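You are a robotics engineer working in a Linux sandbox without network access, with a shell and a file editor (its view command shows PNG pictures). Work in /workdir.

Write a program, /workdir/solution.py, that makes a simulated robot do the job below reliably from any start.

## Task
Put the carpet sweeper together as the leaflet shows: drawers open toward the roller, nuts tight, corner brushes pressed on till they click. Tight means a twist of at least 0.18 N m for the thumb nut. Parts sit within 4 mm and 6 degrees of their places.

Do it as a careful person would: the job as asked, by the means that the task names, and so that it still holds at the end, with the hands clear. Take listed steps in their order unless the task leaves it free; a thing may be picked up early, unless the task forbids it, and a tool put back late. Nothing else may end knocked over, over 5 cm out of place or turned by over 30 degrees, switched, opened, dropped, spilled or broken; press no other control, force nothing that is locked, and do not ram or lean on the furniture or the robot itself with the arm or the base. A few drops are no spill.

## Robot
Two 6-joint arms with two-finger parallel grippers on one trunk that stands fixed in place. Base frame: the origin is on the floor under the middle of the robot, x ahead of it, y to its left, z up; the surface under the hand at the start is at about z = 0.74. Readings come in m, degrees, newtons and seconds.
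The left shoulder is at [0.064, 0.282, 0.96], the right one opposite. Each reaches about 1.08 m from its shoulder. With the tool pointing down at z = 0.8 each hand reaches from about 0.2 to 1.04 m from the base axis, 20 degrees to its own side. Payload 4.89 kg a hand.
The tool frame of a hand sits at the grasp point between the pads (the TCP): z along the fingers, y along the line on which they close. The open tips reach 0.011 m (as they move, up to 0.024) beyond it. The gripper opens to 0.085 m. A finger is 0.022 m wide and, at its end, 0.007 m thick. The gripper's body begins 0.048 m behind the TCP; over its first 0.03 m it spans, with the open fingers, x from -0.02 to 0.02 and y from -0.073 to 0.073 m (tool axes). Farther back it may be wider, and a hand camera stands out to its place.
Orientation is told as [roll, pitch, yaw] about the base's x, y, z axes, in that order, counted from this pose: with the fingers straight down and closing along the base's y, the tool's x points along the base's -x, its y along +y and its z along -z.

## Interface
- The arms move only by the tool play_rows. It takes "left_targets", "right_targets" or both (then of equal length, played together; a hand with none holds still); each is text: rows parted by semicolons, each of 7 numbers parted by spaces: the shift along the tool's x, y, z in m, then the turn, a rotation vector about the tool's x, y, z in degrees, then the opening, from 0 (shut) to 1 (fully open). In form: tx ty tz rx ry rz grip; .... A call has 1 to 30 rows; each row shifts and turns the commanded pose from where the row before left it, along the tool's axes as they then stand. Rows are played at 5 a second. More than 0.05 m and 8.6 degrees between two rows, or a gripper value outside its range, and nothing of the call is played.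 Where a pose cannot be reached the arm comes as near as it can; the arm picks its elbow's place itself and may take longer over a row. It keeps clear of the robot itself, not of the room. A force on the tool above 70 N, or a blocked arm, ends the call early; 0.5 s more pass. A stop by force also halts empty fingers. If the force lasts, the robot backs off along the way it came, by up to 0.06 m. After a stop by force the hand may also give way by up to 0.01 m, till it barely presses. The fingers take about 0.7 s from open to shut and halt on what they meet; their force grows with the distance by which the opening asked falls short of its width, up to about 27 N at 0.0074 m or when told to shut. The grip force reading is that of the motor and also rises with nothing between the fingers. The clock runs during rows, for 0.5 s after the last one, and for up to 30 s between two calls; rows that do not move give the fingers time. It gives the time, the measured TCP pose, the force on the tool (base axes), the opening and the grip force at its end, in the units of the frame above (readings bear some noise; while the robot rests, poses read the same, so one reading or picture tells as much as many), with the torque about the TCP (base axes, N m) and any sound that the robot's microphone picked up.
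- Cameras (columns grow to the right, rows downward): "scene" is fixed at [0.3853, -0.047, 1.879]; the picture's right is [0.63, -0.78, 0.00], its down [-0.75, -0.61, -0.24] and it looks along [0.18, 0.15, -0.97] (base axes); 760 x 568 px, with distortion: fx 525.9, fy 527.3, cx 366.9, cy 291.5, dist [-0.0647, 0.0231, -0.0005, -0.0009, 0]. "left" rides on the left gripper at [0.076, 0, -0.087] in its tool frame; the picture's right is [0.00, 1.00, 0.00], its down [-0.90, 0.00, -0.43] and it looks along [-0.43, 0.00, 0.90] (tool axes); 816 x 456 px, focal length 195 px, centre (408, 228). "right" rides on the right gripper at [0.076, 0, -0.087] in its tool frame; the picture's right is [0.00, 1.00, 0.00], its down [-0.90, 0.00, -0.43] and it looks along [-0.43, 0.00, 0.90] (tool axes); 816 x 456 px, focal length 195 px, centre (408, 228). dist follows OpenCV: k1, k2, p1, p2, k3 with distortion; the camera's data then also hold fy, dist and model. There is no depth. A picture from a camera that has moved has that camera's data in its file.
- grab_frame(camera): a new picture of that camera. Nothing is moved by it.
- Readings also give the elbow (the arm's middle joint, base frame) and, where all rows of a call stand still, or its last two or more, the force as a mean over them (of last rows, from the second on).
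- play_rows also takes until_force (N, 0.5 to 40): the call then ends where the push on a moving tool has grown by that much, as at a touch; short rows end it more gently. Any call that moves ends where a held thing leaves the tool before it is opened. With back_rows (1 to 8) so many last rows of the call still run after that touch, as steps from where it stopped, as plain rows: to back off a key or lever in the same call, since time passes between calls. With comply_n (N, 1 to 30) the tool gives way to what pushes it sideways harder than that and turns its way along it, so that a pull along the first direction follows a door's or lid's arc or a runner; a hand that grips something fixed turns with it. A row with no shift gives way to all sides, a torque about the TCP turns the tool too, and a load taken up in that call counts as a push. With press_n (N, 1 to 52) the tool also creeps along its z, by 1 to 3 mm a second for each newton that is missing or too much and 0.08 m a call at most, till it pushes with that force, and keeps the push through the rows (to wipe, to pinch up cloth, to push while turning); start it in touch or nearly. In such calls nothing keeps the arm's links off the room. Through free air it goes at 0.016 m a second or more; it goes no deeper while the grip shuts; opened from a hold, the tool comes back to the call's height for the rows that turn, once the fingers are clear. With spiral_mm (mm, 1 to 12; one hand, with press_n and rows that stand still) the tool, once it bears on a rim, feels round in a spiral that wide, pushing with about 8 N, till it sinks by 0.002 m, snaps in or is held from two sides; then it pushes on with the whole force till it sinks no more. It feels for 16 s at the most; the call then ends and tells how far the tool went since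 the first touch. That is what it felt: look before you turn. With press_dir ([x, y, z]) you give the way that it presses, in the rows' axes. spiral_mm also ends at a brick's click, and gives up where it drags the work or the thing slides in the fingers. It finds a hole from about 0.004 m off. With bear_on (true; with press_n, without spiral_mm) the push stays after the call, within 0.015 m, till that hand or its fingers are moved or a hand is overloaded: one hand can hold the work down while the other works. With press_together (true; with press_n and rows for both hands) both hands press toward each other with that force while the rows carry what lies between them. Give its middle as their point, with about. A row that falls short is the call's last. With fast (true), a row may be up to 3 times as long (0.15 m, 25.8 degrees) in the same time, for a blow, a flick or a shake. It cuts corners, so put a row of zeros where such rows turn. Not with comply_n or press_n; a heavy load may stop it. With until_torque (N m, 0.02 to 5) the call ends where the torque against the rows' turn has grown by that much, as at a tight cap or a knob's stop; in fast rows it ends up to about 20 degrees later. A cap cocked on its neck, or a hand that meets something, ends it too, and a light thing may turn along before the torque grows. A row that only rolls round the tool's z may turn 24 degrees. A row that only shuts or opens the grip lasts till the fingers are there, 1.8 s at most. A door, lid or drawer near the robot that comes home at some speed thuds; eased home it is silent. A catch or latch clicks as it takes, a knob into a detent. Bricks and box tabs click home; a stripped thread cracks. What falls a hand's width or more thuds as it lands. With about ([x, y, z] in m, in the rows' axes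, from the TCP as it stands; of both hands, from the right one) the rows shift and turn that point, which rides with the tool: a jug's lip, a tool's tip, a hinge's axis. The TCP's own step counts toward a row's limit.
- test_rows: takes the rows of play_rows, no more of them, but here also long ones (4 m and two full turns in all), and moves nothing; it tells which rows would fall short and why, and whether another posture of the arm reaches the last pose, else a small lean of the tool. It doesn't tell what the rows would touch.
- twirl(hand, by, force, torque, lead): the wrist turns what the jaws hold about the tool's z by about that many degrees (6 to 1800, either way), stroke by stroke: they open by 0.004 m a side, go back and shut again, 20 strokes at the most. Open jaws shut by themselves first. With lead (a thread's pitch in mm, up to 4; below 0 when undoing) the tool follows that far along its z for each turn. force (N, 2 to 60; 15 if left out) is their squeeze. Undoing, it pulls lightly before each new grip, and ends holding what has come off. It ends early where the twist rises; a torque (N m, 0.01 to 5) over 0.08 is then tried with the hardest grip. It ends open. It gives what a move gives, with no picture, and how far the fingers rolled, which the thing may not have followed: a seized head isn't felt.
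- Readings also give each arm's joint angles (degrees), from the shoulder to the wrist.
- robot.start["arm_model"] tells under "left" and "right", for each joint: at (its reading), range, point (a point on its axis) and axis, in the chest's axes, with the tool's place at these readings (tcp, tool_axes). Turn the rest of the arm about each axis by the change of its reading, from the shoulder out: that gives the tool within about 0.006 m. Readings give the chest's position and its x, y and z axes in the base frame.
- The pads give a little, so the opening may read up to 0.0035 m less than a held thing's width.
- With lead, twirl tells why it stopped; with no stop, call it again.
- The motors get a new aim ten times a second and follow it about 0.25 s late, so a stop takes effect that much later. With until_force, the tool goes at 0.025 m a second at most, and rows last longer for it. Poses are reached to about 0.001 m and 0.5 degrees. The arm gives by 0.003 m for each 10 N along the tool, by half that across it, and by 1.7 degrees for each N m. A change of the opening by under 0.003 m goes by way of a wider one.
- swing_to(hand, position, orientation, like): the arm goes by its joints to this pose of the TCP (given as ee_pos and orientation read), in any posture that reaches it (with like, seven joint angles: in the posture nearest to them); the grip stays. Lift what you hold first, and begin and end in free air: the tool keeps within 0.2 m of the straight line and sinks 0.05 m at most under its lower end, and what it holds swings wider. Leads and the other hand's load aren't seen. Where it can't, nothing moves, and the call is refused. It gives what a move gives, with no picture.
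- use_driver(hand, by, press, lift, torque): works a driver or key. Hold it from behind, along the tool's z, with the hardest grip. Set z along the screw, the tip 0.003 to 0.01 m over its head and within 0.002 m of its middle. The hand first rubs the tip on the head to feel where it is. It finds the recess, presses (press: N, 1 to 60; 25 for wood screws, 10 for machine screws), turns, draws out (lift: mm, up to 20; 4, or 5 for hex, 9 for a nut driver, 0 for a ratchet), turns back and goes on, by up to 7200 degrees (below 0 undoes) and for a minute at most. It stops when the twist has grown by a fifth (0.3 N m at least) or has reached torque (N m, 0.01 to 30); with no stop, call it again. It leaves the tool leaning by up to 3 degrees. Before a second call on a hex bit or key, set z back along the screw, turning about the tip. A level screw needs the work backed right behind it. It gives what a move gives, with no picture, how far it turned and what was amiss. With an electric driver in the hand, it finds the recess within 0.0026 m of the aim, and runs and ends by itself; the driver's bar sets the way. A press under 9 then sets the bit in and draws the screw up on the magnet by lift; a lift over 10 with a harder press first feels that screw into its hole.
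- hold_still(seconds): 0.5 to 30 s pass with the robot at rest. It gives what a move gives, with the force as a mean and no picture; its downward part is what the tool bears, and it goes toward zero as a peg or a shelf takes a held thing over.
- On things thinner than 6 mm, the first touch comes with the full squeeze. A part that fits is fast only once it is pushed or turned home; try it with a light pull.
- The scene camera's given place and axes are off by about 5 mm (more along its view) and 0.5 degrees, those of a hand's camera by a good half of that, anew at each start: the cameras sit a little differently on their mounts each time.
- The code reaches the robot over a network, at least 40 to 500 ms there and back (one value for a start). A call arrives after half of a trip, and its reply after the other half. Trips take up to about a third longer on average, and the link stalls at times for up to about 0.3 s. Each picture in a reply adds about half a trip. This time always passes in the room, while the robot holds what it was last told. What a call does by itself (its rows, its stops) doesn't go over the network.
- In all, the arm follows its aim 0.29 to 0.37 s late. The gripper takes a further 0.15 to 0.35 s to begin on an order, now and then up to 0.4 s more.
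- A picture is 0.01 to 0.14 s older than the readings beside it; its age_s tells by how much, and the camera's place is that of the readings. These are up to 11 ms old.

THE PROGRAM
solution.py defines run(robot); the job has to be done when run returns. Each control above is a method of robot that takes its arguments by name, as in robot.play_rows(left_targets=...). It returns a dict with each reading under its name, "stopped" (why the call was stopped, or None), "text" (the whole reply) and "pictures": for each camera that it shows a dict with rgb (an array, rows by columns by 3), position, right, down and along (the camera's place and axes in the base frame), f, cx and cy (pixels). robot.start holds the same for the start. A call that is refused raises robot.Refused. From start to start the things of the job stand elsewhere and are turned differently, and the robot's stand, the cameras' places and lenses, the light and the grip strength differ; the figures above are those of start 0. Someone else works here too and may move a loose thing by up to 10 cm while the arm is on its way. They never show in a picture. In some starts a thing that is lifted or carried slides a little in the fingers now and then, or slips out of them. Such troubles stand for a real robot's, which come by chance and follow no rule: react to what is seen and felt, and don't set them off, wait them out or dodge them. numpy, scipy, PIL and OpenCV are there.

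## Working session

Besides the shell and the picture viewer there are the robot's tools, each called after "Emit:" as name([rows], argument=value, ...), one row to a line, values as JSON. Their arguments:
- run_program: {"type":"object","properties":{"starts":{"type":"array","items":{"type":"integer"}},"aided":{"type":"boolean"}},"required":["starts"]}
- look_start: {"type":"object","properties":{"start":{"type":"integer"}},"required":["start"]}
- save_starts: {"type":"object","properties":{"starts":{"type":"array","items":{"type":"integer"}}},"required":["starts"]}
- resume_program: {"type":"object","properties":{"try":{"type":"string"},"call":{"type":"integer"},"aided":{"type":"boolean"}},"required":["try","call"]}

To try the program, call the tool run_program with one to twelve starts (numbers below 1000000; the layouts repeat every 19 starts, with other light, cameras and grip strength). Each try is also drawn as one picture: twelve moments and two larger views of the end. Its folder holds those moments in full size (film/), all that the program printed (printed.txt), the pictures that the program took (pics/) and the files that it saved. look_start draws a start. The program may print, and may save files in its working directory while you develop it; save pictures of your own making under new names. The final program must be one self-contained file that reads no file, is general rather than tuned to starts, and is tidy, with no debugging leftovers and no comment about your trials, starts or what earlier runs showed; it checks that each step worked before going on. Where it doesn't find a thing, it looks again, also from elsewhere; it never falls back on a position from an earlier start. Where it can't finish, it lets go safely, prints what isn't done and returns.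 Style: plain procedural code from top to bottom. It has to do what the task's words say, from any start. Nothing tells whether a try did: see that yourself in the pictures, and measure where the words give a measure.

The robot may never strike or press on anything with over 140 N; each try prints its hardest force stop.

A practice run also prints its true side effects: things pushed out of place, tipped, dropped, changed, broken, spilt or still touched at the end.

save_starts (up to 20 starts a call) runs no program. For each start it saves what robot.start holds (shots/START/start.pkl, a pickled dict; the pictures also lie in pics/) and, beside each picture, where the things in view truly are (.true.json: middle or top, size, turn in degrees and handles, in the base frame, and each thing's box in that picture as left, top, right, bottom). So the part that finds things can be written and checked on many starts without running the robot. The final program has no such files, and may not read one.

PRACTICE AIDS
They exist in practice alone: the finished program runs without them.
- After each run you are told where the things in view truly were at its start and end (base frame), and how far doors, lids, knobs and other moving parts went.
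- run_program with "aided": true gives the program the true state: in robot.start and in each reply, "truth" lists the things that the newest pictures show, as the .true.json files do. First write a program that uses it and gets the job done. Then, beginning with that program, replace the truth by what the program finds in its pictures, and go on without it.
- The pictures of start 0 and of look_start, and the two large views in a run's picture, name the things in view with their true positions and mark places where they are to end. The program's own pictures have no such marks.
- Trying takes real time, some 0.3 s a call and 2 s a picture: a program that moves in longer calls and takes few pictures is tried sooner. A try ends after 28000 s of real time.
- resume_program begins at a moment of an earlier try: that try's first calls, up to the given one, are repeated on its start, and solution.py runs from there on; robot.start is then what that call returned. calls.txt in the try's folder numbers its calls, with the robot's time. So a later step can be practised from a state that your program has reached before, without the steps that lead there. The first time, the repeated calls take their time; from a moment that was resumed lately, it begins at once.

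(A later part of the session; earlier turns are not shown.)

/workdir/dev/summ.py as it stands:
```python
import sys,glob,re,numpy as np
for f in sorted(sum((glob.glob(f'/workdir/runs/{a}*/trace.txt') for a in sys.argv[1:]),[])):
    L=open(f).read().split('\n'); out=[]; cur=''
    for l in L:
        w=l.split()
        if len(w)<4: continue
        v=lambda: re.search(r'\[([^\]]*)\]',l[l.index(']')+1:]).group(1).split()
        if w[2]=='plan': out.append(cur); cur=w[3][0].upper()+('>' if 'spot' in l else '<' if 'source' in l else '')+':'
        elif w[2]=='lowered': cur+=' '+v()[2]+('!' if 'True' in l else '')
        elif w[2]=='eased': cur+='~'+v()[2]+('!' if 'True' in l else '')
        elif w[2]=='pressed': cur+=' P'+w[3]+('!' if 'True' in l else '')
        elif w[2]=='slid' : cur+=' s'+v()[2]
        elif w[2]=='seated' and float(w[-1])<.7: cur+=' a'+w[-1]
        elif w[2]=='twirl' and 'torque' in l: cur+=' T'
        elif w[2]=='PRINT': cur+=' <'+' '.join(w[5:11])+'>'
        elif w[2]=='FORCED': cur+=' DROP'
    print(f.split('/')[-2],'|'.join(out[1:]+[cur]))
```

Emit:
run_program(starts=[50,51,52,53,54,55,56,57,58,59,60,61], aided=true)

```text
start 50: the program ran to its end; ended at 1043 s after 508 calls; force stops 0; side effects: none; picture: runs/022_start50/film.png
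truly, at the start (base frame, m): sweeper shell middle [0.711, 0.029, 0.768], turned -90.0 degrees; brush roller middle [0.494, 0.282, 0.765], turned 9.0 degrees; sweeper wheel middle [0.853, 0.439, 0.774], turned -179.0 degrees; sweeper wheel middle [0.853, 0.387, 0.774], turned -179.0 degrees; sweeper wheel middle [0.854, 0.335, 0.774], turned -179.0 degrees; sweeper wheel middle [0.854, 0.283, 0.774], turned -179.0 degrees; dust drawer middle [0.622, 0.347, 0.764], turned -92.0 degrees; axle plate middle [0.711, -0.283, 0.753], turned 3.0 degrees; dust drawer middle [0.737, 0.307, 0.764], turned -101.0 degrees; axle plate middle [0.801, -0.278, 0.753], turned 3.0 degrees; thumb nut middle [0.417, -0.048, 0.746], turned -106.0 degrees; corner brush middle [0.581, -0.175, 0.751], turned 164.0 degrees; thumb nut middle [0.593, -0.345, 0.746], turned -147.0 degrees; corner brush middle [0.395, -0.227, 0.751], turned -26.0 degrees; plate rest middle [0.756, -0.28, 0.745], turned -87.0 degrees; white plug middle [0.617, -0.439, 0.745], turned 0.0 degrees
truly, at the end (base frame, m): sweeper shell middle [0.71, 0.029, 0.768], turned -90.0 degrees; brush roller middle [0.699, 0.03, 0.774], turned 0.0 degrees; sweeper wheel middle [0.76, 0.136, 0.774], turned -180.0 degrees; sweeper wheel middle [0.64, 0.135, 0.774], turned -180.0 degrees; sweeper wheel middle [0.64, -0.077, 0.774], turned -180.0 degrees; sweeper wheel middle [0.761, -0.077, 0.774], turned -180.0 degrees; dust drawer middle [0.763, 0.03, 0.767], turned -90.0 degrees; axle plate middle [0.7, -0.077, 0.782], turned 90.0 degrees; dust drawer middle [0.638, 0.03, 0.767], turned 90.0 degrees; axle plate middle [0.7, 0.137, 0.782], turned 90.0 degrees; thumb nut middle [0.699, 0.137, 0.792], turned -152.0 degrees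; corner brush middle [0.588, -0.085, 0.79], turned 175.0 degrees; thumb nut middle [0.7, -0.077, 0.792], turned -165.0 degrees; corner brush middle [0.587, 0.145, 0.79], turned -55.0 degrees; blue plug middle [0.57, -0.467, 0.746], turned 0.0 degrees; white plug middle [0.617, -0.439, 0.745], turned 0.0 degrees
The sweeper is put together.

start 51: the program ran to its end; ended at 1195 s after 497 calls; force stops 0; side effects: none; picture: runs/022_start51/film.png
truly, at the start (base frame, m): sweeper shell middle [0.425, -0.032, 0.768], turned 0.0 degrees; brush roller middle [0.518, 0.266, 0.765], turned -12.0 degrees; sweeper wheel middle [0.835, 0.34, 0.774], turned -168.0 degrees; sweeper wheel middle [0.846, 0.289, 0.774], turned -168.0 degrees; sweeper wheel middle [0.856, 0.238, 0.774], turned -168.0 degrees; sweeper wheel middle [0.867, 0.187, 0.774], turned -168.0 degrees; dust drawer middle [0.618, 0.364, 0.764], turned -98.0 degrees; axle plate middle [0.653, -0.268, 0.753], turned -7.0 degrees; dust drawer middle [0.693, 0.141, 0.764], turned 63.0 degrees; axle plate middle [0.742, -0.28, 0.753], turned -7.0 degrees; thumb nut middle [0.429, -0.318, 0.746], turned 51.0 degrees; corner brush middle [0.484, -0.228, 0.751], turned -173.0 degrees; thumb nut middle [0.786, -0.006, 0.746], turned 31.0 degrees; corner brush middle [0.545, -0.365, 0.751], turned 1.0 degrees; plate rest middle [0.698, -0.274, 0.745], turned -97.0 degrees; wheel cradle middle [0.85, 0.263, 0.759], turned -78.0 degrees
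truly, at the end (base frame, m): sweeper shell middle [0.424, -0.031, 0.768], turned 1.0 degrees; brush roller middle [0.423, -0.041, 0.774], turned -89.0 degrees; sweeper wheel middle [0.316, 0.017, 0.774], turned 91.0 degrees; sweeper wheel middle [0.317, -0.103, 0.774], turned 91.0 degrees; sweeper wheel middle [0.531, -0.1, 0.774], turned 91.0 degrees; sweeper wheel middle [0.53, 0.021, 0.774], turned 91.0 degrees; dust drawer middle [0.426, -0.102, 0.767], turned -179.0 degrees; axle plate middle [0.317, -0.042, 0.782], turned 1.0 degrees; dust drawer middle [0.423, 0.021, 0.767], turned 1.0 degrees; axle plate middle [0.531, -0.039, 0.782], turned 1.0 degrees; thumb nut middle [0.316, -0.043, 0.792], turned 91.0 degrees; corner brush middle [0.31, -0.155, 0.79], turned 172.0 degrees; thumb nut middle [0.53, -0.04, 0.792], turned -9.0 degrees; corner brush middle [0.54, -0.152, 0.79], turned 106.0 degrees; blue plug middle [0.52, -0.517, 0.746], turned 0.0 degrees; white plug middle [0.567, -0.489, 0.745], turned 0.0 degrees
The sweeper is put together.

start 52: the program ran to its end; ended at 1166 s after 452 calls; force stops 0; side effects: none; picture: runs/022_start52/film.png
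truly, at the start (base frame, m): sweeper shell middle [0.746, -0.06, 0.768], turned -88.0 degrees; brush roller middle [0.597, 0.244, 0.765], turned 18.0 degrees; sweeper wheel middle [0.888, 0.292, 0.774], turned 180.0 degrees; sweeper wheel middle [0.887, 0.24, 0.774], turned 180.0 degrees; sweeper wheel middle [0.887, 0.188, 0.774], turned 180.0 degrees; sweeper wheel middle [0.886, 0.136, 0.774], turned 180.0 degrees; dust drawer middle [0.715, 0.202, 0.764], turned -102.0 degrees; axle plate middle [0.8, -0.345, 0.753], turned 0.0 degrees; dust drawer middle [0.805, 0.205, 0.764], turned -90.0 degrees; axle plate middle [0.89, -0.345, 0.753], turned 0.0 degrees; thumb nut middle [0.55, -0.15, 0.746], turned 61.0 degrees; corner brush middle [0.519, -0.467, 0.751], turned 16.0 degrees; thumb nut middle [0.603, -0.294, 0.746], turned 38.0 degrees; corner brush middle [0.516, -0.031, 0.751], turned -52.0 degrees; plate rest middle [0.845, -0.345, 0.745], turned -90.0 degrees; white plug middle [0.667, -0.539, 0.745], turned 0.0 degrees
truly, at the end (base frame, m): sweeper shell middle [0.745, -0.06, 0.768], turned -88.0 degrees; brush roller middle [0.734, -0.059, 0.774], turned 2.0 degrees; sweeper wheel middle [0.791, 0.049, 0.774], turned -178.0 degrees; sweeper wheel middle [0.678, -0.167, 0.774], turned -178.0 degrees; sweeper wheel middle [0.798, -0.164, 0.774], turned -178.0 degrees; sweeper wheel middle [0.672, 0.044, 0.774], turned -178.0 degrees; dust drawer middle [0.796, -0.058, 0.767], turned -88.0 degrees; axle plate middle [0.739, -0.166, 0.782], turned 92.0 degrees; dust drawer middle [0.673, -0.061, 0.767], turned 92.0 degrees; axle plate middle [0.731, 0.047, 0.782], turned 92.0 degrees; thumb nut middle [0.738, -0.166, 0.792], turned -48.0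 degrees; corner brush middle [0.619, 0.052, 0.79], turned 47.0 degrees; thumb nut middle [0.731, 0.048, 0.792], turned 45.0 degrees; corner brush middle [0.626, -0.178, 0.79], turned -95.0 degrees; blue plug middle [0.62, -0.567, 0.746], turned 0.0 degrees; white plug middle [0.667, -0.539, 0.745], turned 0.0 degrees
The sweeper is put together.

start 53: the program ran to its end; ended at 1035 s after 479 calls; force stops 0; side effects: none; picture: runs/022_start53/film.png
truly, at the start (base frame, m): sweeper shell middle [0.718, -0.021, 0.768], turned -91.0 degrees; brush roller middle [0.511, 0.269, 0.765], turned -34.0 degrees; sweeper wheel middle [0.818, 0.357, 0.774], turned 179.0 degrees; sweeper wheel middle [0.818, 0.305, 0.774], turned 179.0 degrees; sweeper wheel middle [0.817, 0.253, 0.774], turned 179.0 degrees; sweeper wheel middle [0.817, 0.201, 0.774], turned 179.0 degrees; dust drawer middle [0.485, 0.043, 0.764], turned -102.0 degrees; axle plate middle [0.711, -0.311, 0.753], turned -7.0 degrees; dust drawer middle [0.651, 0.28, 0.764], turned 75.0 degrees; axle plate middle [0.801, -0.322, 0.753], turned -7.0 degrees; thumb nut middle [0.63, -0.253, 0.746], turned 152.0 degrees; corner brush middle [0.547, -0.251, 0.751], turned -157.0 degrees; thumb nut middle [0.539, -0.132, 0.746], turned -59.0 degrees; corner brush middle [0.534, -0.361, 0.751], turned 24.0 degrees; plate rest middle [0.756, -0.316, 0.745], turned -97.0 degrees; white plug middle [0.617, -0.489, 0.745], turned 0.0 degrees
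truly, at the end (base frame, m): sweeper shell middle [0.718, -0.02, 0.768], turned -91.0 degrees; brush roller middle [0.708, -0.018, 0.774], turned 179.0 degrees; sweeper wheel middle [0.649, 0.089, 0.774], turned 179.0 degrees; sweeper wheel middle [0.766, -0.128, 0.774], turned 179.0 degrees; sweeper wheel middle [0.646, -0.126, 0.774], turned 179.0 degrees; sweeper wheel middle [0.769, 0.087, 0.774], turned 179.0 degrees; dust drawer middle [0.769, -0.019, 0.767], turned -91.0 degrees; axle plate middle [0.705, -0.126, 0.782], turned -90.0 degrees; dust drawer middle [0.646, -0.019, 0.767], turned 89.0 degrees; axle plate middle [0.709, 0.088, 0.782], turned -91.0 degrees; thumb nut middle [0.709, 0.088, 0.792], turned 120.0 degrees; corner brush middle [0.597, 0.097, 0.79], turned -142.0 degrees; thumb nut middle [0.706, -0.126, 0.792], turned -96.0 degrees; corner brush middle [0.594, -0.133, 0.79], turned 39.0 degrees; blue plug middle [0.57, -0.517, 0.746], turned 0.0 degrees; white plug middle [0.617, -0.489, 0.745], turned 0.0 degrees
The sweeper is put together.

start 54: the program ran to its end; ended at 1114 s after 522 calls; force stops 0; side effects: none; picture: runs/022_start54/film.png
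truly, at the start (base frame, m): sweeper shell middle [0.718, 0.03, 0.768], turned -91.0 degrees; brush roller middle [0.466, 0.266, 0.765], turned -23.0 degrees; sweeper wheel middle [0.839, 0.4, 0.774], turned -178.0 degrees; sweeper wheel middle [0.841, 0.348, 0.774], turned -178.0 degrees; sweeper wheel middle [0.842, 0.296, 0.774], turned -178.0 degrees; sweeper wheel middle [0.844, 0.244, 0.774], turned -178.0 degrees; dust drawer middle [0.584, 0.312, 0.764], turned -87.0 degrees; axle plate middle [0.75, -0.245, 0.753], turned 0.0 degrees; dust drawer middle [0.721, 0.293, 0.764], turned -64.0 degrees; axle plate middle [0.84, -0.245, 0.753], turned 0.0 degrees; thumb nut middle [0.465, -0.17, 0.746], turned -176.0 degrees; corner brush middle [0.516, -0.263, 0.751], turned 18.0 degrees; thumb nut middle [0.532, -0.045, 0.746], turned -105.0 degrees; corner brush middle [0.638, -0.165, 0.751], turned -163.0 degrees; wheel cradle middle [0.841, 0.322, 0.759], turned -88.0 degrees; plate rest middle [0.795, -0.245, 0.745], turned -90.0 degrees
truly, at the end (base frame, m): sweeper shell middle [0.718, 0.031, 0.768], turned -91.0 degrees; brush roller middle [0.708, 0.032, 0.774], turned 179.0 degrees; sweeper wheel middle [0.768, 0.138, 0.774], turned 180.0 degrees; sweeper wheel middle [0.649, 0.14, 0.774], turned 179.0 degrees; sweeper wheel middle [0.767, -0.076, 0.774], turned 180.0 degrees; sweeper wheel middle [0.647, -0.074, 0.774], turned 180.0 degrees; dust drawer middle [0.769, 0.031, 0.767], turned -91.0 degrees; axle plate middle [0.706, -0.076, 0.782], turned -91.0 degrees; dust drawer middle [0.646, 0.032, 0.767], turned 89.0 degrees; axle plate middle [0.71, 0.139, 0.782], turned -91.0 degrees; thumb nut middle [0.706, -0.075, 0.792], turned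 158.0 degrees; corner brush middle [0.597, 0.148, 0.79], turned 32.0 degrees; thumb nut middle [0.709, 0.139, 0.792], turned -128.0 degrees; corner brush middle [0.594, -0.082, 0.79], turned 155.0 degrees; blue plug middle [0.57, -0.467, 0.746], turned 0.0 degrees; white plug middle [0.617, -0.439, 0.745], turned 0.0 degrees
The sweeper is put together.

start 55: the program ran to its end; ended at 1146 s after 470 calls; force stops 0; side effects: none; picture: runs/022_start55/film.png
truly, at the start (base frame, m): sweeper shell middle [0.758, -0.021, 0.768], turned -96.0 degrees; brush roller middle [0.552, 0.161, 0.765], turned 3.0 degrees; sweeper wheel middle [0.896, 0.338, 0.774], turned -180.0 degrees; sweeper wheel middle [0.896, 0.286, 0.774], turned 180.0 degrees; sweeper wheel middle [0.896, 0.234, 0.774], turned 180.0 degrees; sweeper wheel middle [0.896, 0.182, 0.774], turned -180.0 degrees; dust drawer middle [0.721, 0.245, 0.764], turned -100.0 degrees; axle plate middle [0.713, -0.348, 0.753], turned 4.0 degrees; dust drawer middle [0.807, 0.242, 0.764], turned -90.0 degrees; axle plate middle [0.803, -0.341, 0.753], turned 4.0 degrees; thumb nut middle [0.584, -0.304, 0.746], turned -32.0 degrees; corner brush middle [0.537, -0.097, 0.751], turned -17.0 degrees; thumb nut middle [0.624, -0.221, 0.746], turned -73.0 degrees; corner brush middle [0.505, -0.279, 0.751], turned -87.0 degrees; plate rest middle [0.758, -0.344, 0.745], turned -86.0 degrees; white plug middle [0.667, -0.489, 0.745], turned 0.0 degrees
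truly, at the end (base frame, m): sweeper shell middle [0.758, -0.02, 0.768], turned -96.0 degrees; brush roller middle [0.747, -0.021, 0.774], turned -6.0 degrees; sweeper wheel middle [0.817, 0.081, 0.774], turned 174.0 degrees; sweeper wheel middle [0.698, 0.093, 0.774], turned 174.0 degrees; sweeper wheel middle [0.677, -0.119, 0.774], turned 174.0 degrees; sweeper wheel middle [0.797, -0.132, 0.774], turned 175.0 degrees; dust drawer middle [0.809, -0.025, 0.767], turned -96.0 degrees; axle plate middle [0.738, -0.125, 0.782], turned 85.0 degrees; dust drawer middle [0.686, -0.013, 0.767], turned 84.0 degrees; axle plate middle [0.758, 0.087, 0.782], turned 84.0 degrees; thumb nut middle [0.758, 0.088, 0.792], turned -18.0 degrees; corner brush middle [0.625, -0.122, 0.79], turned -22.0 degrees; thumb nut middle [0.737, -0.125, 0.792], turned -76.0 degrees; corner brush middle [0.647, 0.107, 0.79], turned -93.0 degrees; blue plug middle [0.62, -0.517, 0.746], turned 0.0 degrees; white plug middle [0.667, -0.489, 0.745], turned 0.0 degrees
The sweeper is put together.

start 56: the program ran to its end; ended at 1131 s after 499 calls; force stops 0; side effects: none; picture: runs/022_start56/film.png
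truly, at the start (base frame, m): sweeper shell middle [0.518, -0.035, 0.768], turned 81.0 degrees; brush roller middle [0.56, 0.249, 0.765], turned -18.0 degrees; sweeper wheel middle [0.773, 0.401, 0.774], turned 179.0 degrees; sweeper wheel middle [0.772, 0.349, 0.774], turned 179.0 degrees; sweeper wheel middle [0.771, 0.297, 0.774], turned 179.0 degrees; sweeper wheel middle [0.77, 0.245, 0.774], turned 179.0 degrees; dust drawer middle [0.669, 0.275, 0.764], turned -91.0 degrees; axle plate middle [0.75, -0.295, 0.753], turned 0.0 degrees; dust drawer middle [0.77, 0.01, 0.764], turned -126.0 degrees; axle plate middle [0.84, -0.295, 0.753], turned 0.0 degrees; thumb nut middle [0.614, -0.253, 0.746], turned 21.0 degrees; corner brush middle [0.633, -0.356, 0.751], turned -28.0 degrees; thumb nut middle [0.769, -0.148, 0.746], turned -54.0 degrees; corner brush middle [0.519, -0.322, 0.751], turned -99.0 degrees; plate rest middle [0.795, -0.295, 0.745], turned -90.0 degrees; white plug middle [0.617, -0.489, 0.745], turned 0.0 degrees
truly, at the end (base frame, m): sweeper shell middle [0.517, -0.036, 0.768], turned 81.0 degrees; brush roller middle [0.527, -0.039, 0.774], turned 171.0 degrees; sweeper wheel middle [0.603, 0.06, 0.774], turned 171.0 degrees; sweeper wheel middle [0.485, 0.077, 0.774], turned 171.0 degrees; sweeper wheel middle [0.57, -0.153, 0.774], turned 171.0 degrees; sweeper wheel middle [0.451, -0.134, 0.774], turned 171.0 degrees; dust drawer middle [0.466, -0.029, 0.767], turned 81.0 degrees; axle plate middle [0.544, 0.068, 0.782], turned 81.0 degrees; dust drawer middle [0.589, -0.048, 0.767], turned -99.0 degrees; axle plate middle [0.512, -0.144, 0.782], turned 82.0 degrees; thumb nut middle [0.543, 0.068, 0.792], turned 0.0 degrees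; corner brush middle [0.62, -0.169, 0.79], turned -37.0 degrees; thumb nut middle [0.511, -0.144, 0.792], turned -68.0 degrees; corner brush middle [0.655, 0.059, 0.79], turned -108.0 degrees; blue plug middle [0.57, -0.517, 0.746], turned 0.0 degrees; white plug middle [0.617, -0.489, 0.745], turned 0.0 degrees
The sweeper is put together.

start 57: the program ran to its end; ended at 1090 s after 468 calls; force stops 0; side effects: none; picture: runs/022_start57/film.png
truly, at the start (base frame, m): sweeper shell middle [0.462, 0.027, 0.768], turned 3.0 degrees; brush roller middle [0.469, 0.33, 0.765], turned 24.0 degrees; sweeper wheel middle [0.82, 0.437, 0.774], turned 170.0 degrees; sweeper wheel middle [0.811, 0.386, 0.774], turned 170.0 degrees; sweeper wheel middle [0.802, 0.335, 0.774], turned 170.0 degrees; sweeper wheel middle [0.794, 0.284, 0.774], turned 170.0 degrees; dust drawer middle [0.605, 0.348, 0.764], turned -95.0 degrees; axle plate middle [0.663, -0.305, 0.753], turned 8.0 degrees; dust drawer middle [0.69, 0.339, 0.764], turned -85.0 degrees; axle plate middle [0.752, -0.292, 0.753], turned 8.0 degrees; thumb nut middle [0.58, -0.279, 0.746], turned 26.0 degrees; corner brush middle [0.407, -0.22, 0.751], turned 135.0 degrees; thumb nut middle [0.752, -0.029, 0.746], turned 139.0 degrees; corner brush middle [0.443, -0.345, 0.751], turned 31.0 degrees; plate rest middle [0.707, -0.299, 0.745], turned -82.0 degrees; white plug middle [0.567, -0.439, 0.745], turned 0.0 degrees
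truly, at the end (base frame, m): sweeper shell middle [0.461, 0.028, 0.768], turned 3.0 degrees; brush roller middle [0.461, 0.018, 0.774], turned -87.0 degrees; sweeper wheel middle [0.571, -0.037, 0.774], turned 93.0 degrees; sweeper wheel middle [0.351, 0.072, 0.774], turned 93.0 degrees; sweeper wheel middle [0.357, -0.049, 0.774], turned 93.0 degrees; sweeper wheel middle [0.563, 0.084, 0.774], turned 93.0 degrees; dust drawer middle [0.465, -0.044, 0.767], turned -177.0 degrees; axle plate middle [0.568, 0.024, 0.782], turned -177.0 degrees; dust drawer middle [0.46, 0.08, 0.767], turned 3.0 degrees; axle plate middle [0.353, 0.012, 0.782], turned -177.0 degrees; thumb nut middle [0.568, 0.023, 0.792], turned 4.0 degrees; corner brush middle [0.353, -0.101, 0.79], turned -147.0 degrees; thumb nut middle [0.354, 0.011, 0.792], turned 138.0 degrees; corner brush middle [0.582, -0.088, 0.79], turned 139.0 degrees; blue plug middle [0.52, -0.467, 0.746], turned 0.0 degrees; white plug middle [0.567, -0.439, 0.745], turned 0.0 degrees
The sweeper is put together.

start 58: the program ran to its end; ended at 1122 s after 512 calls; force stops 0; side effects: none; picture: runs/022_start58/film.png
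truly, at the start (base frame, m): sweeper shell middle [0.811, 0.079, 0.768], turned -90.0 degrees; brush roller middle [0.674, 0.371, 0.765], turned 1.0 degrees; sweeper wheel middle [0.946, 0.424, 0.774], turned 165.0 degrees; sweeper wheel middle [0.932, 0.373, 0.774], turned 165.0 degrees; sweeper wheel middle [0.919, 0.323, 0.774], turned 165.0 degrees; sweeper wheel middle [0.906, 0.273, 0.774], turned 165.0 degrees; dust drawer middle [0.536, 0.227, 0.764], turned -72.0 degrees; axle plate middle [0.842, -0.202, 0.753], turned -3.0 degrees; dust drawer middle [0.791, 0.373, 0.764], turned -112.0 degrees; axle plate middle [0.932, -0.206, 0.753], turned -3.0 degrees; thumb nut middle [0.776, -0.271, 0.746], turned 22.0 degrees; corner brush middle [0.779, -0.363, 0.751], turned 179.0 degrees; thumb nut middle [0.554, 0.051, 0.746], turned 176.0 degrees; corner brush middle [0.554, -0.093, 0.751], turned -79.0 degrees; white plug middle [0.717, -0.389, 0.745], turned 0.0 degrees; blue plug middle [0.67, -0.417, 0.746], turned 0.0 degrees
truly, at the end (base frame, m): sweeper shell middle [0.81, 0.08, 0.768], turned -90.0 degrees; brush roller middle [0.8, 0.082, 0.774], turned -180.0 degrees; sweeper wheel middle [0.74, 0.188, 0.774], turned -180.0 degrees; sweeper wheel middle [0.86, -0.026, 0.774], turned -180.0 degrees; sweeper wheel middle [0.739, -0.026, 0.774], turned -180.0 degrees; sweeper wheel middle [0.86, 0.188, 0.774], turned -180.0 degrees; dust drawer middle [0.738, 0.08, 0.767], turned 90.0 degrees; axle plate middle [0.801, -0.026, 0.782], turned -89.0 degrees; dust drawer middle [0.862, 0.081, 0.767], turned -90.0 degrees; axle plate middle [0.801, 0.188, 0.782], turned 91.0 degrees; thumb nut middle [0.8, -0.026, 0.792], turned 18.0 degrees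; corner brush middle [0.688, 0.196, 0.79], turned -180.0 degrees; thumb nut middle [0.8, 0.188, 0.792], turned 179.0 degrees; corner brush middle [0.688, -0.034, 0.79], turned -78.0 degrees; blue plug middle [0.67, -0.417, 0.746], turned 0.0 degrees; white plug middle [0.717, -0.389, 0.745], turned 0.0 degrees
The sweeper is put together.

start 59: the program ran to its end; ended at 1308 s after 667 calls; force stops 0; side effects: none; picture: runs/022_start59/film.png
truly, at the start (base frame, m): sweeper shell middle [0.656, -0.02, 0.768], turned -89.0 degrees; brush roller middle [0.5, 0.252, 0.765], turned -19.0 degrees; sweeper wheel middle [0.793, 0.371, 0.774], turned 177.0 degrees; sweeper wheel middle [0.79, 0.319, 0.774], turned 177.0 degrees; sweeper wheel middle [0.788, 0.267, 0.774], turned 177.0 degrees; sweeper wheel middle [0.785, 0.215, 0.774], turned 177.0 degrees; dust drawer middle [0.615, 0.264, 0.764], turned 81.0 degrees; axle plate middle [0.7, -0.295, 0.753], turned 0.0 degrees; dust drawer middle [0.703, 0.267, 0.764], turned -90.0 degrees; axle plate middle [0.79, -0.295, 0.753], turned 0.0 degrees; thumb nut middle [0.491, -0.34, 0.746], turned -80.0 degrees; corner brush middle [0.436, -0.163, 0.751], turned 106.0 degrees; thumb nut middle [0.627, -0.238, 0.746], turned -161.0 degrees; corner brush middle [0.589, -0.32, 0.751], turned 0.0 degrees; wheel cradle middle [0.788, 0.293, 0.759], turned -93.0 degrees; plate rest middle [0.745, -0.295, 0.745], turned -90.0 degrees
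truly, at the end (base frame, m): sweeper shell middle [0.655, -0.021, 0.768], turned -88.0 degrees; brush roller middle [0.644, -0.02, 0.774], turned 2.0 degrees; sweeper wheel middle [0.703, 0.088, 0.774], turned -178.0 degrees; sweeper wheel middle [0.583, 0.084, 0.774], turned -178.0 degrees; sweeper wheel middle [0.707, -0.125, 0.774], turned -178.0 degrees; sweeper wheel middle [0.588, -0.129, 0.774], turned -178.0 degrees; dust drawer middle [0.705, -0.019, 0.767], turned -88.0 degrees; axle plate middle [0.642, 0.085, 0.782], turned 92.0 degrees; dust drawer middle [0.584, -0.023, 0.767], turned 92.0 degrees; axle plate middle [0.649, -0.128, 0.782], turned 92.0 degrees; thumb nut middle [0.648, -0.128, 0.792], turned -64.0 degrees; corner brush middle [0.53, 0.091, 0.79], turned 63.0 degrees; thumb nut middle [0.642, 0.086, 0.792], turned -148.0 degrees; corner brush middle [0.536, -0.139, 0.79], turned 114.0 degrees; blue plug middle [0.52, -0.517, 0.746], turned 0.0 degrees; white plug middle [0.567, -0.489, 0.745], turned 0.0 degrees
The sweeper is put together.

start 60: the program ran to its end; ended at 1196 s after 494 calls; force stops 0; side effects: none; picture: runs/022_start60/film.png
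truly, at the start (base frame, m): sweeper shell middle [0.648, -0.008, 0.768], turned -89.0 degrees; brush roller middle [0.492, 0.276, 0.765], turned 2.0 degrees; sweeper wheel middle [0.787, 0.352, 0.774], turned -178.0 degrees; sweeper wheel middle [0.789, 0.3, 0.774], turned -178.0 degrees; sweeper wheel middle [0.791, 0.249, 0.774], turned -178.0 degrees; sweeper wheel middle [0.793, 0.197, 0.774], turned -178.0 degrees; dust drawer middle [0.584, 0.248, 0.764], turned -97.0 degrees; axle plate middle [0.665, -0.289, 0.753], turned -11.0 degrees; dust drawer middle [0.705, 0.289, 0.764], turned -92.0 degrees; axle plate middle [0.753, -0.307, 0.753], turned -11.0 degrees; thumb nut middle [0.578, -0.314, 0.746], turned 105.0 degrees; corner brush middle [0.485, -0.249, 0.751], turned -49.0 degrees; thumb nut middle [0.417, -0.171, 0.746], turned 131.0 degrees; corner brush middle [0.377, -0.314, 0.751], turned 38.0 degrees; plate rest middle [0.709, -0.298, 0.745], turned -101.0 degrees; wheel cradle middle [0.79, 0.274, 0.759], turned -88.0 degrees
truly, at the end (base frame, m): sweeper shell middle [0.646, -0.007, 0.768], turned -90.0 degrees; brush roller middle [0.635, -0.008, 0.774], turned 0.0 degrees; sweeper wheel middle [0.694, 0.1, 0.774], turned -180.0 degrees; sweeper wheel middle [0.574, 0.099, 0.774], turned -179.0 degrees; sweeper wheel middle [0.576, -0.114, 0.774], turned -180.0 degrees; sweeper wheel middle [0.696, -0.113, 0.774], turned -179.0 degrees; dust drawer middle [0.698, -0.008, 0.767], turned -89.0 degrees; axle plate middle [0.635, 0.1, 0.782], turned -89.0 degrees; dust drawer middle [0.574, -0.008, 0.767], turned 90.0 degrees; axle plate middle [0.638, -0.115, 0.782], turned -90.0 degrees; thumb nut middle [0.637, -0.114, 0.792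], turned 109.0 degrees; corner brush middle [0.523, 0.107, 0.79], turned -47.0 degrees; thumb nut middle [0.635, 0.1, 0.792], turned 143.0 degrees; corner brush middle [0.525, -0.123, 0.79], turned 53.0 degrees; blue plug middle [0.52, -0.517, 0.746], turned 0.0 degrees; white plug middle [0.567, -0.489, 0.745], turned 0.0 degrees
The sweeper is put together.

start 61: the program ran to its end; ended at 1149 s after 482 calls; force stops 0; side effects: none; picture: runs/022_start61/film.png
truly, at the start (base frame, m): sweeper shell middle [0.658, 0.065, 0.768], turned -91.0 degrees; brush roller middle [0.411, 0.255, 0.765], turned 14.0 degrees; sweeper wheel middle [0.784, 0.473, 0.774], turned -176.0 degrees; sweeper wheel middle [0.787, 0.421, 0.774], turned -176.0 degrees; sweeper wheel middle [0.791, 0.369, 0.774], turned -176.0 degrees; sweeper wheel middle [0.795, 0.317, 0.774], turned -176.0 degrees; dust drawer middle [0.554, 0.386, 0.764], turned -94.0 degrees; axle plate middle [0.614, -0.201, 0.753], turned -4.0 degrees; dust drawer middle [0.657, 0.362, 0.764], turned -87.0 degrees; axle plate middle [0.704, -0.207, 0.753], turned -4.0 degrees; thumb nut middle [0.495, -0.133, 0.746], turned 90.0 degrees; corner brush middle [0.433, 0.049, 0.751], turned -131.0 degrees; thumb nut middle [0.439, -0.112, 0.746], turned 175.0 degrees; corner brush middle [0.477, -0.241, 0.751], turned -158.0 degrees; wheel cradle middle [0.788, 0.395, 0.759], turned -86.0 degrees; plate rest middle [0.659, -0.204, 0.745], turned -94.0 degrees
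truly, at the end (base frame, m): sweeper shell middle [0.658, 0.065, 0.768], turned -91.0 degrees; brush roller middle [0.648, 0.066, 0.774], turned 179.0 degrees; sweeper wheel middle [0.71, 0.172, 0.774], turned 179.0 degrees; sweeper wheel middle [0.59, 0.174, 0.774], turned 179.0 degrees; sweeper wheel middle [0.586, -0.041, 0.774], turned 179.0 degrees; sweeper wheel middle [0.706, -0.041, 0.774], turned 179.0 degrees; dust drawer middle [0.709, 0.064, 0.767], turned -91.0 degrees; axle plate middle [0.646, -0.04, 0.782], turned -91.0 degrees; dust drawer middle [0.586, 0.066, 0.767], turned 89.0 degrees; axle plate middle [0.649, 0.174, 0.782], turned -90.0 degrees; thumb nut middle [0.646, -0.041, 0.792], turned 73.0 degrees; corner brush middle [0.537, 0.183, 0.79], turned -132.0 degrees; thumb nut middle [0.649, 0.173, 0.792], turned -179.0 degrees; corner brush middle [0.533, -0.047, 0.79], turned -159.0 degrees; blue plug middle [0.52, -0.417, 0.746], turned 0.0 degrees; white plug middle [0.567, -0.389, 0.745], turned 0.0 degrees
The sweeper is put together.
```

```bash
cd /workdir; cp -r src dev/src_022
python3 dev/summ.py 022 | cut -c1-260; grep -hE "PRINT Trying|slid" runs/022_start*/trace.txt | cut -c1-120 | head -50
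```

```text
022_start50 D: -0.2|D: -0.7|R: -0.3 a0.46|W: 0.2|W: 3.1~-0.|W: -0.1|W: -0.1|P: -0.3|P: -0.2|N: 9.4~6.2 T T|N: 6.3 T T|B: <the fingers met something on the>|B: 0.2!|B: <the brush isn't where it was.>|B: 0.! <is put together.>
022_start51 D: -0.6|D: s-3.5 0.|R: 1.9|W: s-2.6 4.~0.2|W: 0.2 a0.69|W: 0.|W: 2.8~0.1|P: s-2.4 10.7 -0.4|P: -0.2|N: 6. T T|N: 11.3~11.1 11.2~11. 5.9 T T|B: <the fingers met something on the>|B: 0.2!|B: 8.3~0.2! <is put together.>
022_start52 D: -0.5|D: -0.5|R: -0.1|W: -0.|W: 0.2|W: 0.|W: -0.1|P: -0.2|P: -0.1|N: 5.9 T T|N: 6. T T|B: 0.5!|B: 0.2! <is put together.>
022_start53 D: <the drawer isn't where it was.>|D: -0.4|D: -0.2|R: -0.2|W: 0.1|W: 0.3|W: 0.1|W: 0.2|P: -0.4|P: -0.|N: 6.3 T T|N: 10.5~6. T T|B: 0.3!|B: 0.1! <is put together.>
022_start54 D: -0.3|D: -0.6|R: 5.3~0.4|W: 0.2|W: -0.|W: 0.1|W: -0.1|P: -0.2|P: -0.4|N: <the nut slipped out of the>|N: 6.1 T T|N: 6.5 T T|B: 0.3!|B: 9.3 9.2 8.2~0.7 P0.20! <is put together.>
022_start55 D: -0.8|D: -0.1|R: -0.1 a0.69|W: 0.1|W: 0.4|W: 0.2|W: -0.|P: 9.6 -0.3|P: -0.3|N: 6.3 T T|N: 11.1~11.1 11.~6.1 T T|B: 8.3~3.1~-0.6!|B: 0.4! <is put together.>
022_start56 D: -0.4|D: 35.6 -0.2|R: -0.4|W: s-6. 3.2~-0.8|W: -0.|W: 4.1~0.1|W: 3.9~-0.1|P: <the right hand was stopped: stopped>|P: -0.3|P: -0.4|N: 6. T T|N: 10.2~5.9 T T|B: 0.!|B: -0.1! <is put together.>
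022_start57 D: -0.4|D: -0.6|R: -0.1 a0.57|W: -0.|W: 2.9~-0.2|W: 4.6~4.3 0.1|W: -0.3|P: -0.4|P: 13.6 -0.2|N: 6. T T|N: 6.2 T T a0.68|B: -0.3!|B: 9.1 7.4~0.1! <is put together.>
022_start58 D: -0.7|D: 35.6 -0.5|R: <the fingers met something on the>|R: s-1.1 -0.4 a0.68|W: 0.1|W: 0.3|W: 0.3|W: 0.3|P: -0.3|P>:|P: 0.8|N: 11.3~11.2 10.7~6. T T|N: 6.4 T T|B: 8.5~0.7 P-0.00!|B: 0.3! <is put together.>
022_start59 D: s-3.4 0.|D: <the left hand was stopped: stopped>|F>:|D: s-4.1 5.8 0.7|R: -0.5 a0.56|W: 0.|W: s-6.2 3.9~-0.3|W: -0.2|W: 0.4|P: -0.3|P: -0.5|N: 6.1 T T|N: 9.7~6.2 T T|B: 9. 8.9 9.1 9.3 9.2 9.1 9.2 9. 9.1 s-0.3 8.6~6.1~2.5 <the brush doesn't go int
022_start60 D: <the drawer isn't where it was.>|D: -0.3|D: -0.2|R: -0.|W: 0.1|W: 4.9~0.1|W: 0.2|W: 4.9~3.6~-0.|P: -0.3|P: -0.4|N: 6.1 T T|N: 11.1~11.2 6. T T|B: -0.5!|B: 7.~-0.4! <is put together.>
022_start61 D: -0.5|D: -0.2|R: 6.3 -0.2 a0.68|W: 0.3|W: 7.6 4.~0.2|W: 0.1|W: 6.3 3.3~0.|P: 8.3 -0.3|P: -0.5|N: 6.5 T T|N: 6.1 T T|B: 0.2!|B: -0.3! <is put together.>
[413 p96] PRINT Trying again: the fingers met something on the way to the brush.
[453 p105] PRINT Trying again: the brush isn't where it was.
[116 p32] slid drawer [ 0.1 0.1 -3.5 -0. -0.3 0. ]
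[177 p45] slid wheel [ 0.4 0.1 -2.6 -0. 0.2 -0. ]
[297 p73] slid plate [ 0.1 0.4 -2.4 -0. -2.5 -0.1]
[431 p99] PRINT Trying again: the fingers met something on the way to the brush.
[78 p23] PRINT Trying again: the drawer isn't where it was.
[344 p85] PRINT Trying again: the nut slipped out of the fingers.
[182 p46] slid wheel [ 0.5 -0. -6. 0. 0.2 0. ]
[300 p73] PRINT Trying again: the right hand was stopped: stopped in row 4 (right hand): the held thing left the tool; t
[135 p37] PRINT Trying again: the fingers met something on the way to the roller.
[160 p43] slid roller [ 0. 0. -1.1 0. 0.8 0.1]
[85 p25] slid drawer [ 0.1 0.1 -3.4 -0. 0.1 0.1]
[116 p32] PRINT Trying again: the left hand was stopped: stopped in row 24 (left hand): the held thing left the tool; th
[180 p46] slid drawer [ 0. -0.7 -4.1 0. 0. 0.1]
[272 p67] slid wheel [ 0.4 0.1 -6.2 -0. -0. -0. ]
[535 p124] slid brush [ 0.3 -0.1 -0.3 -1.2 2.4 -0. ]
[540 p124] PRINT Trying again: the brush doesn't go into its place.
[76 p23] PRINT Trying again: the drawer isn't where it was.
```

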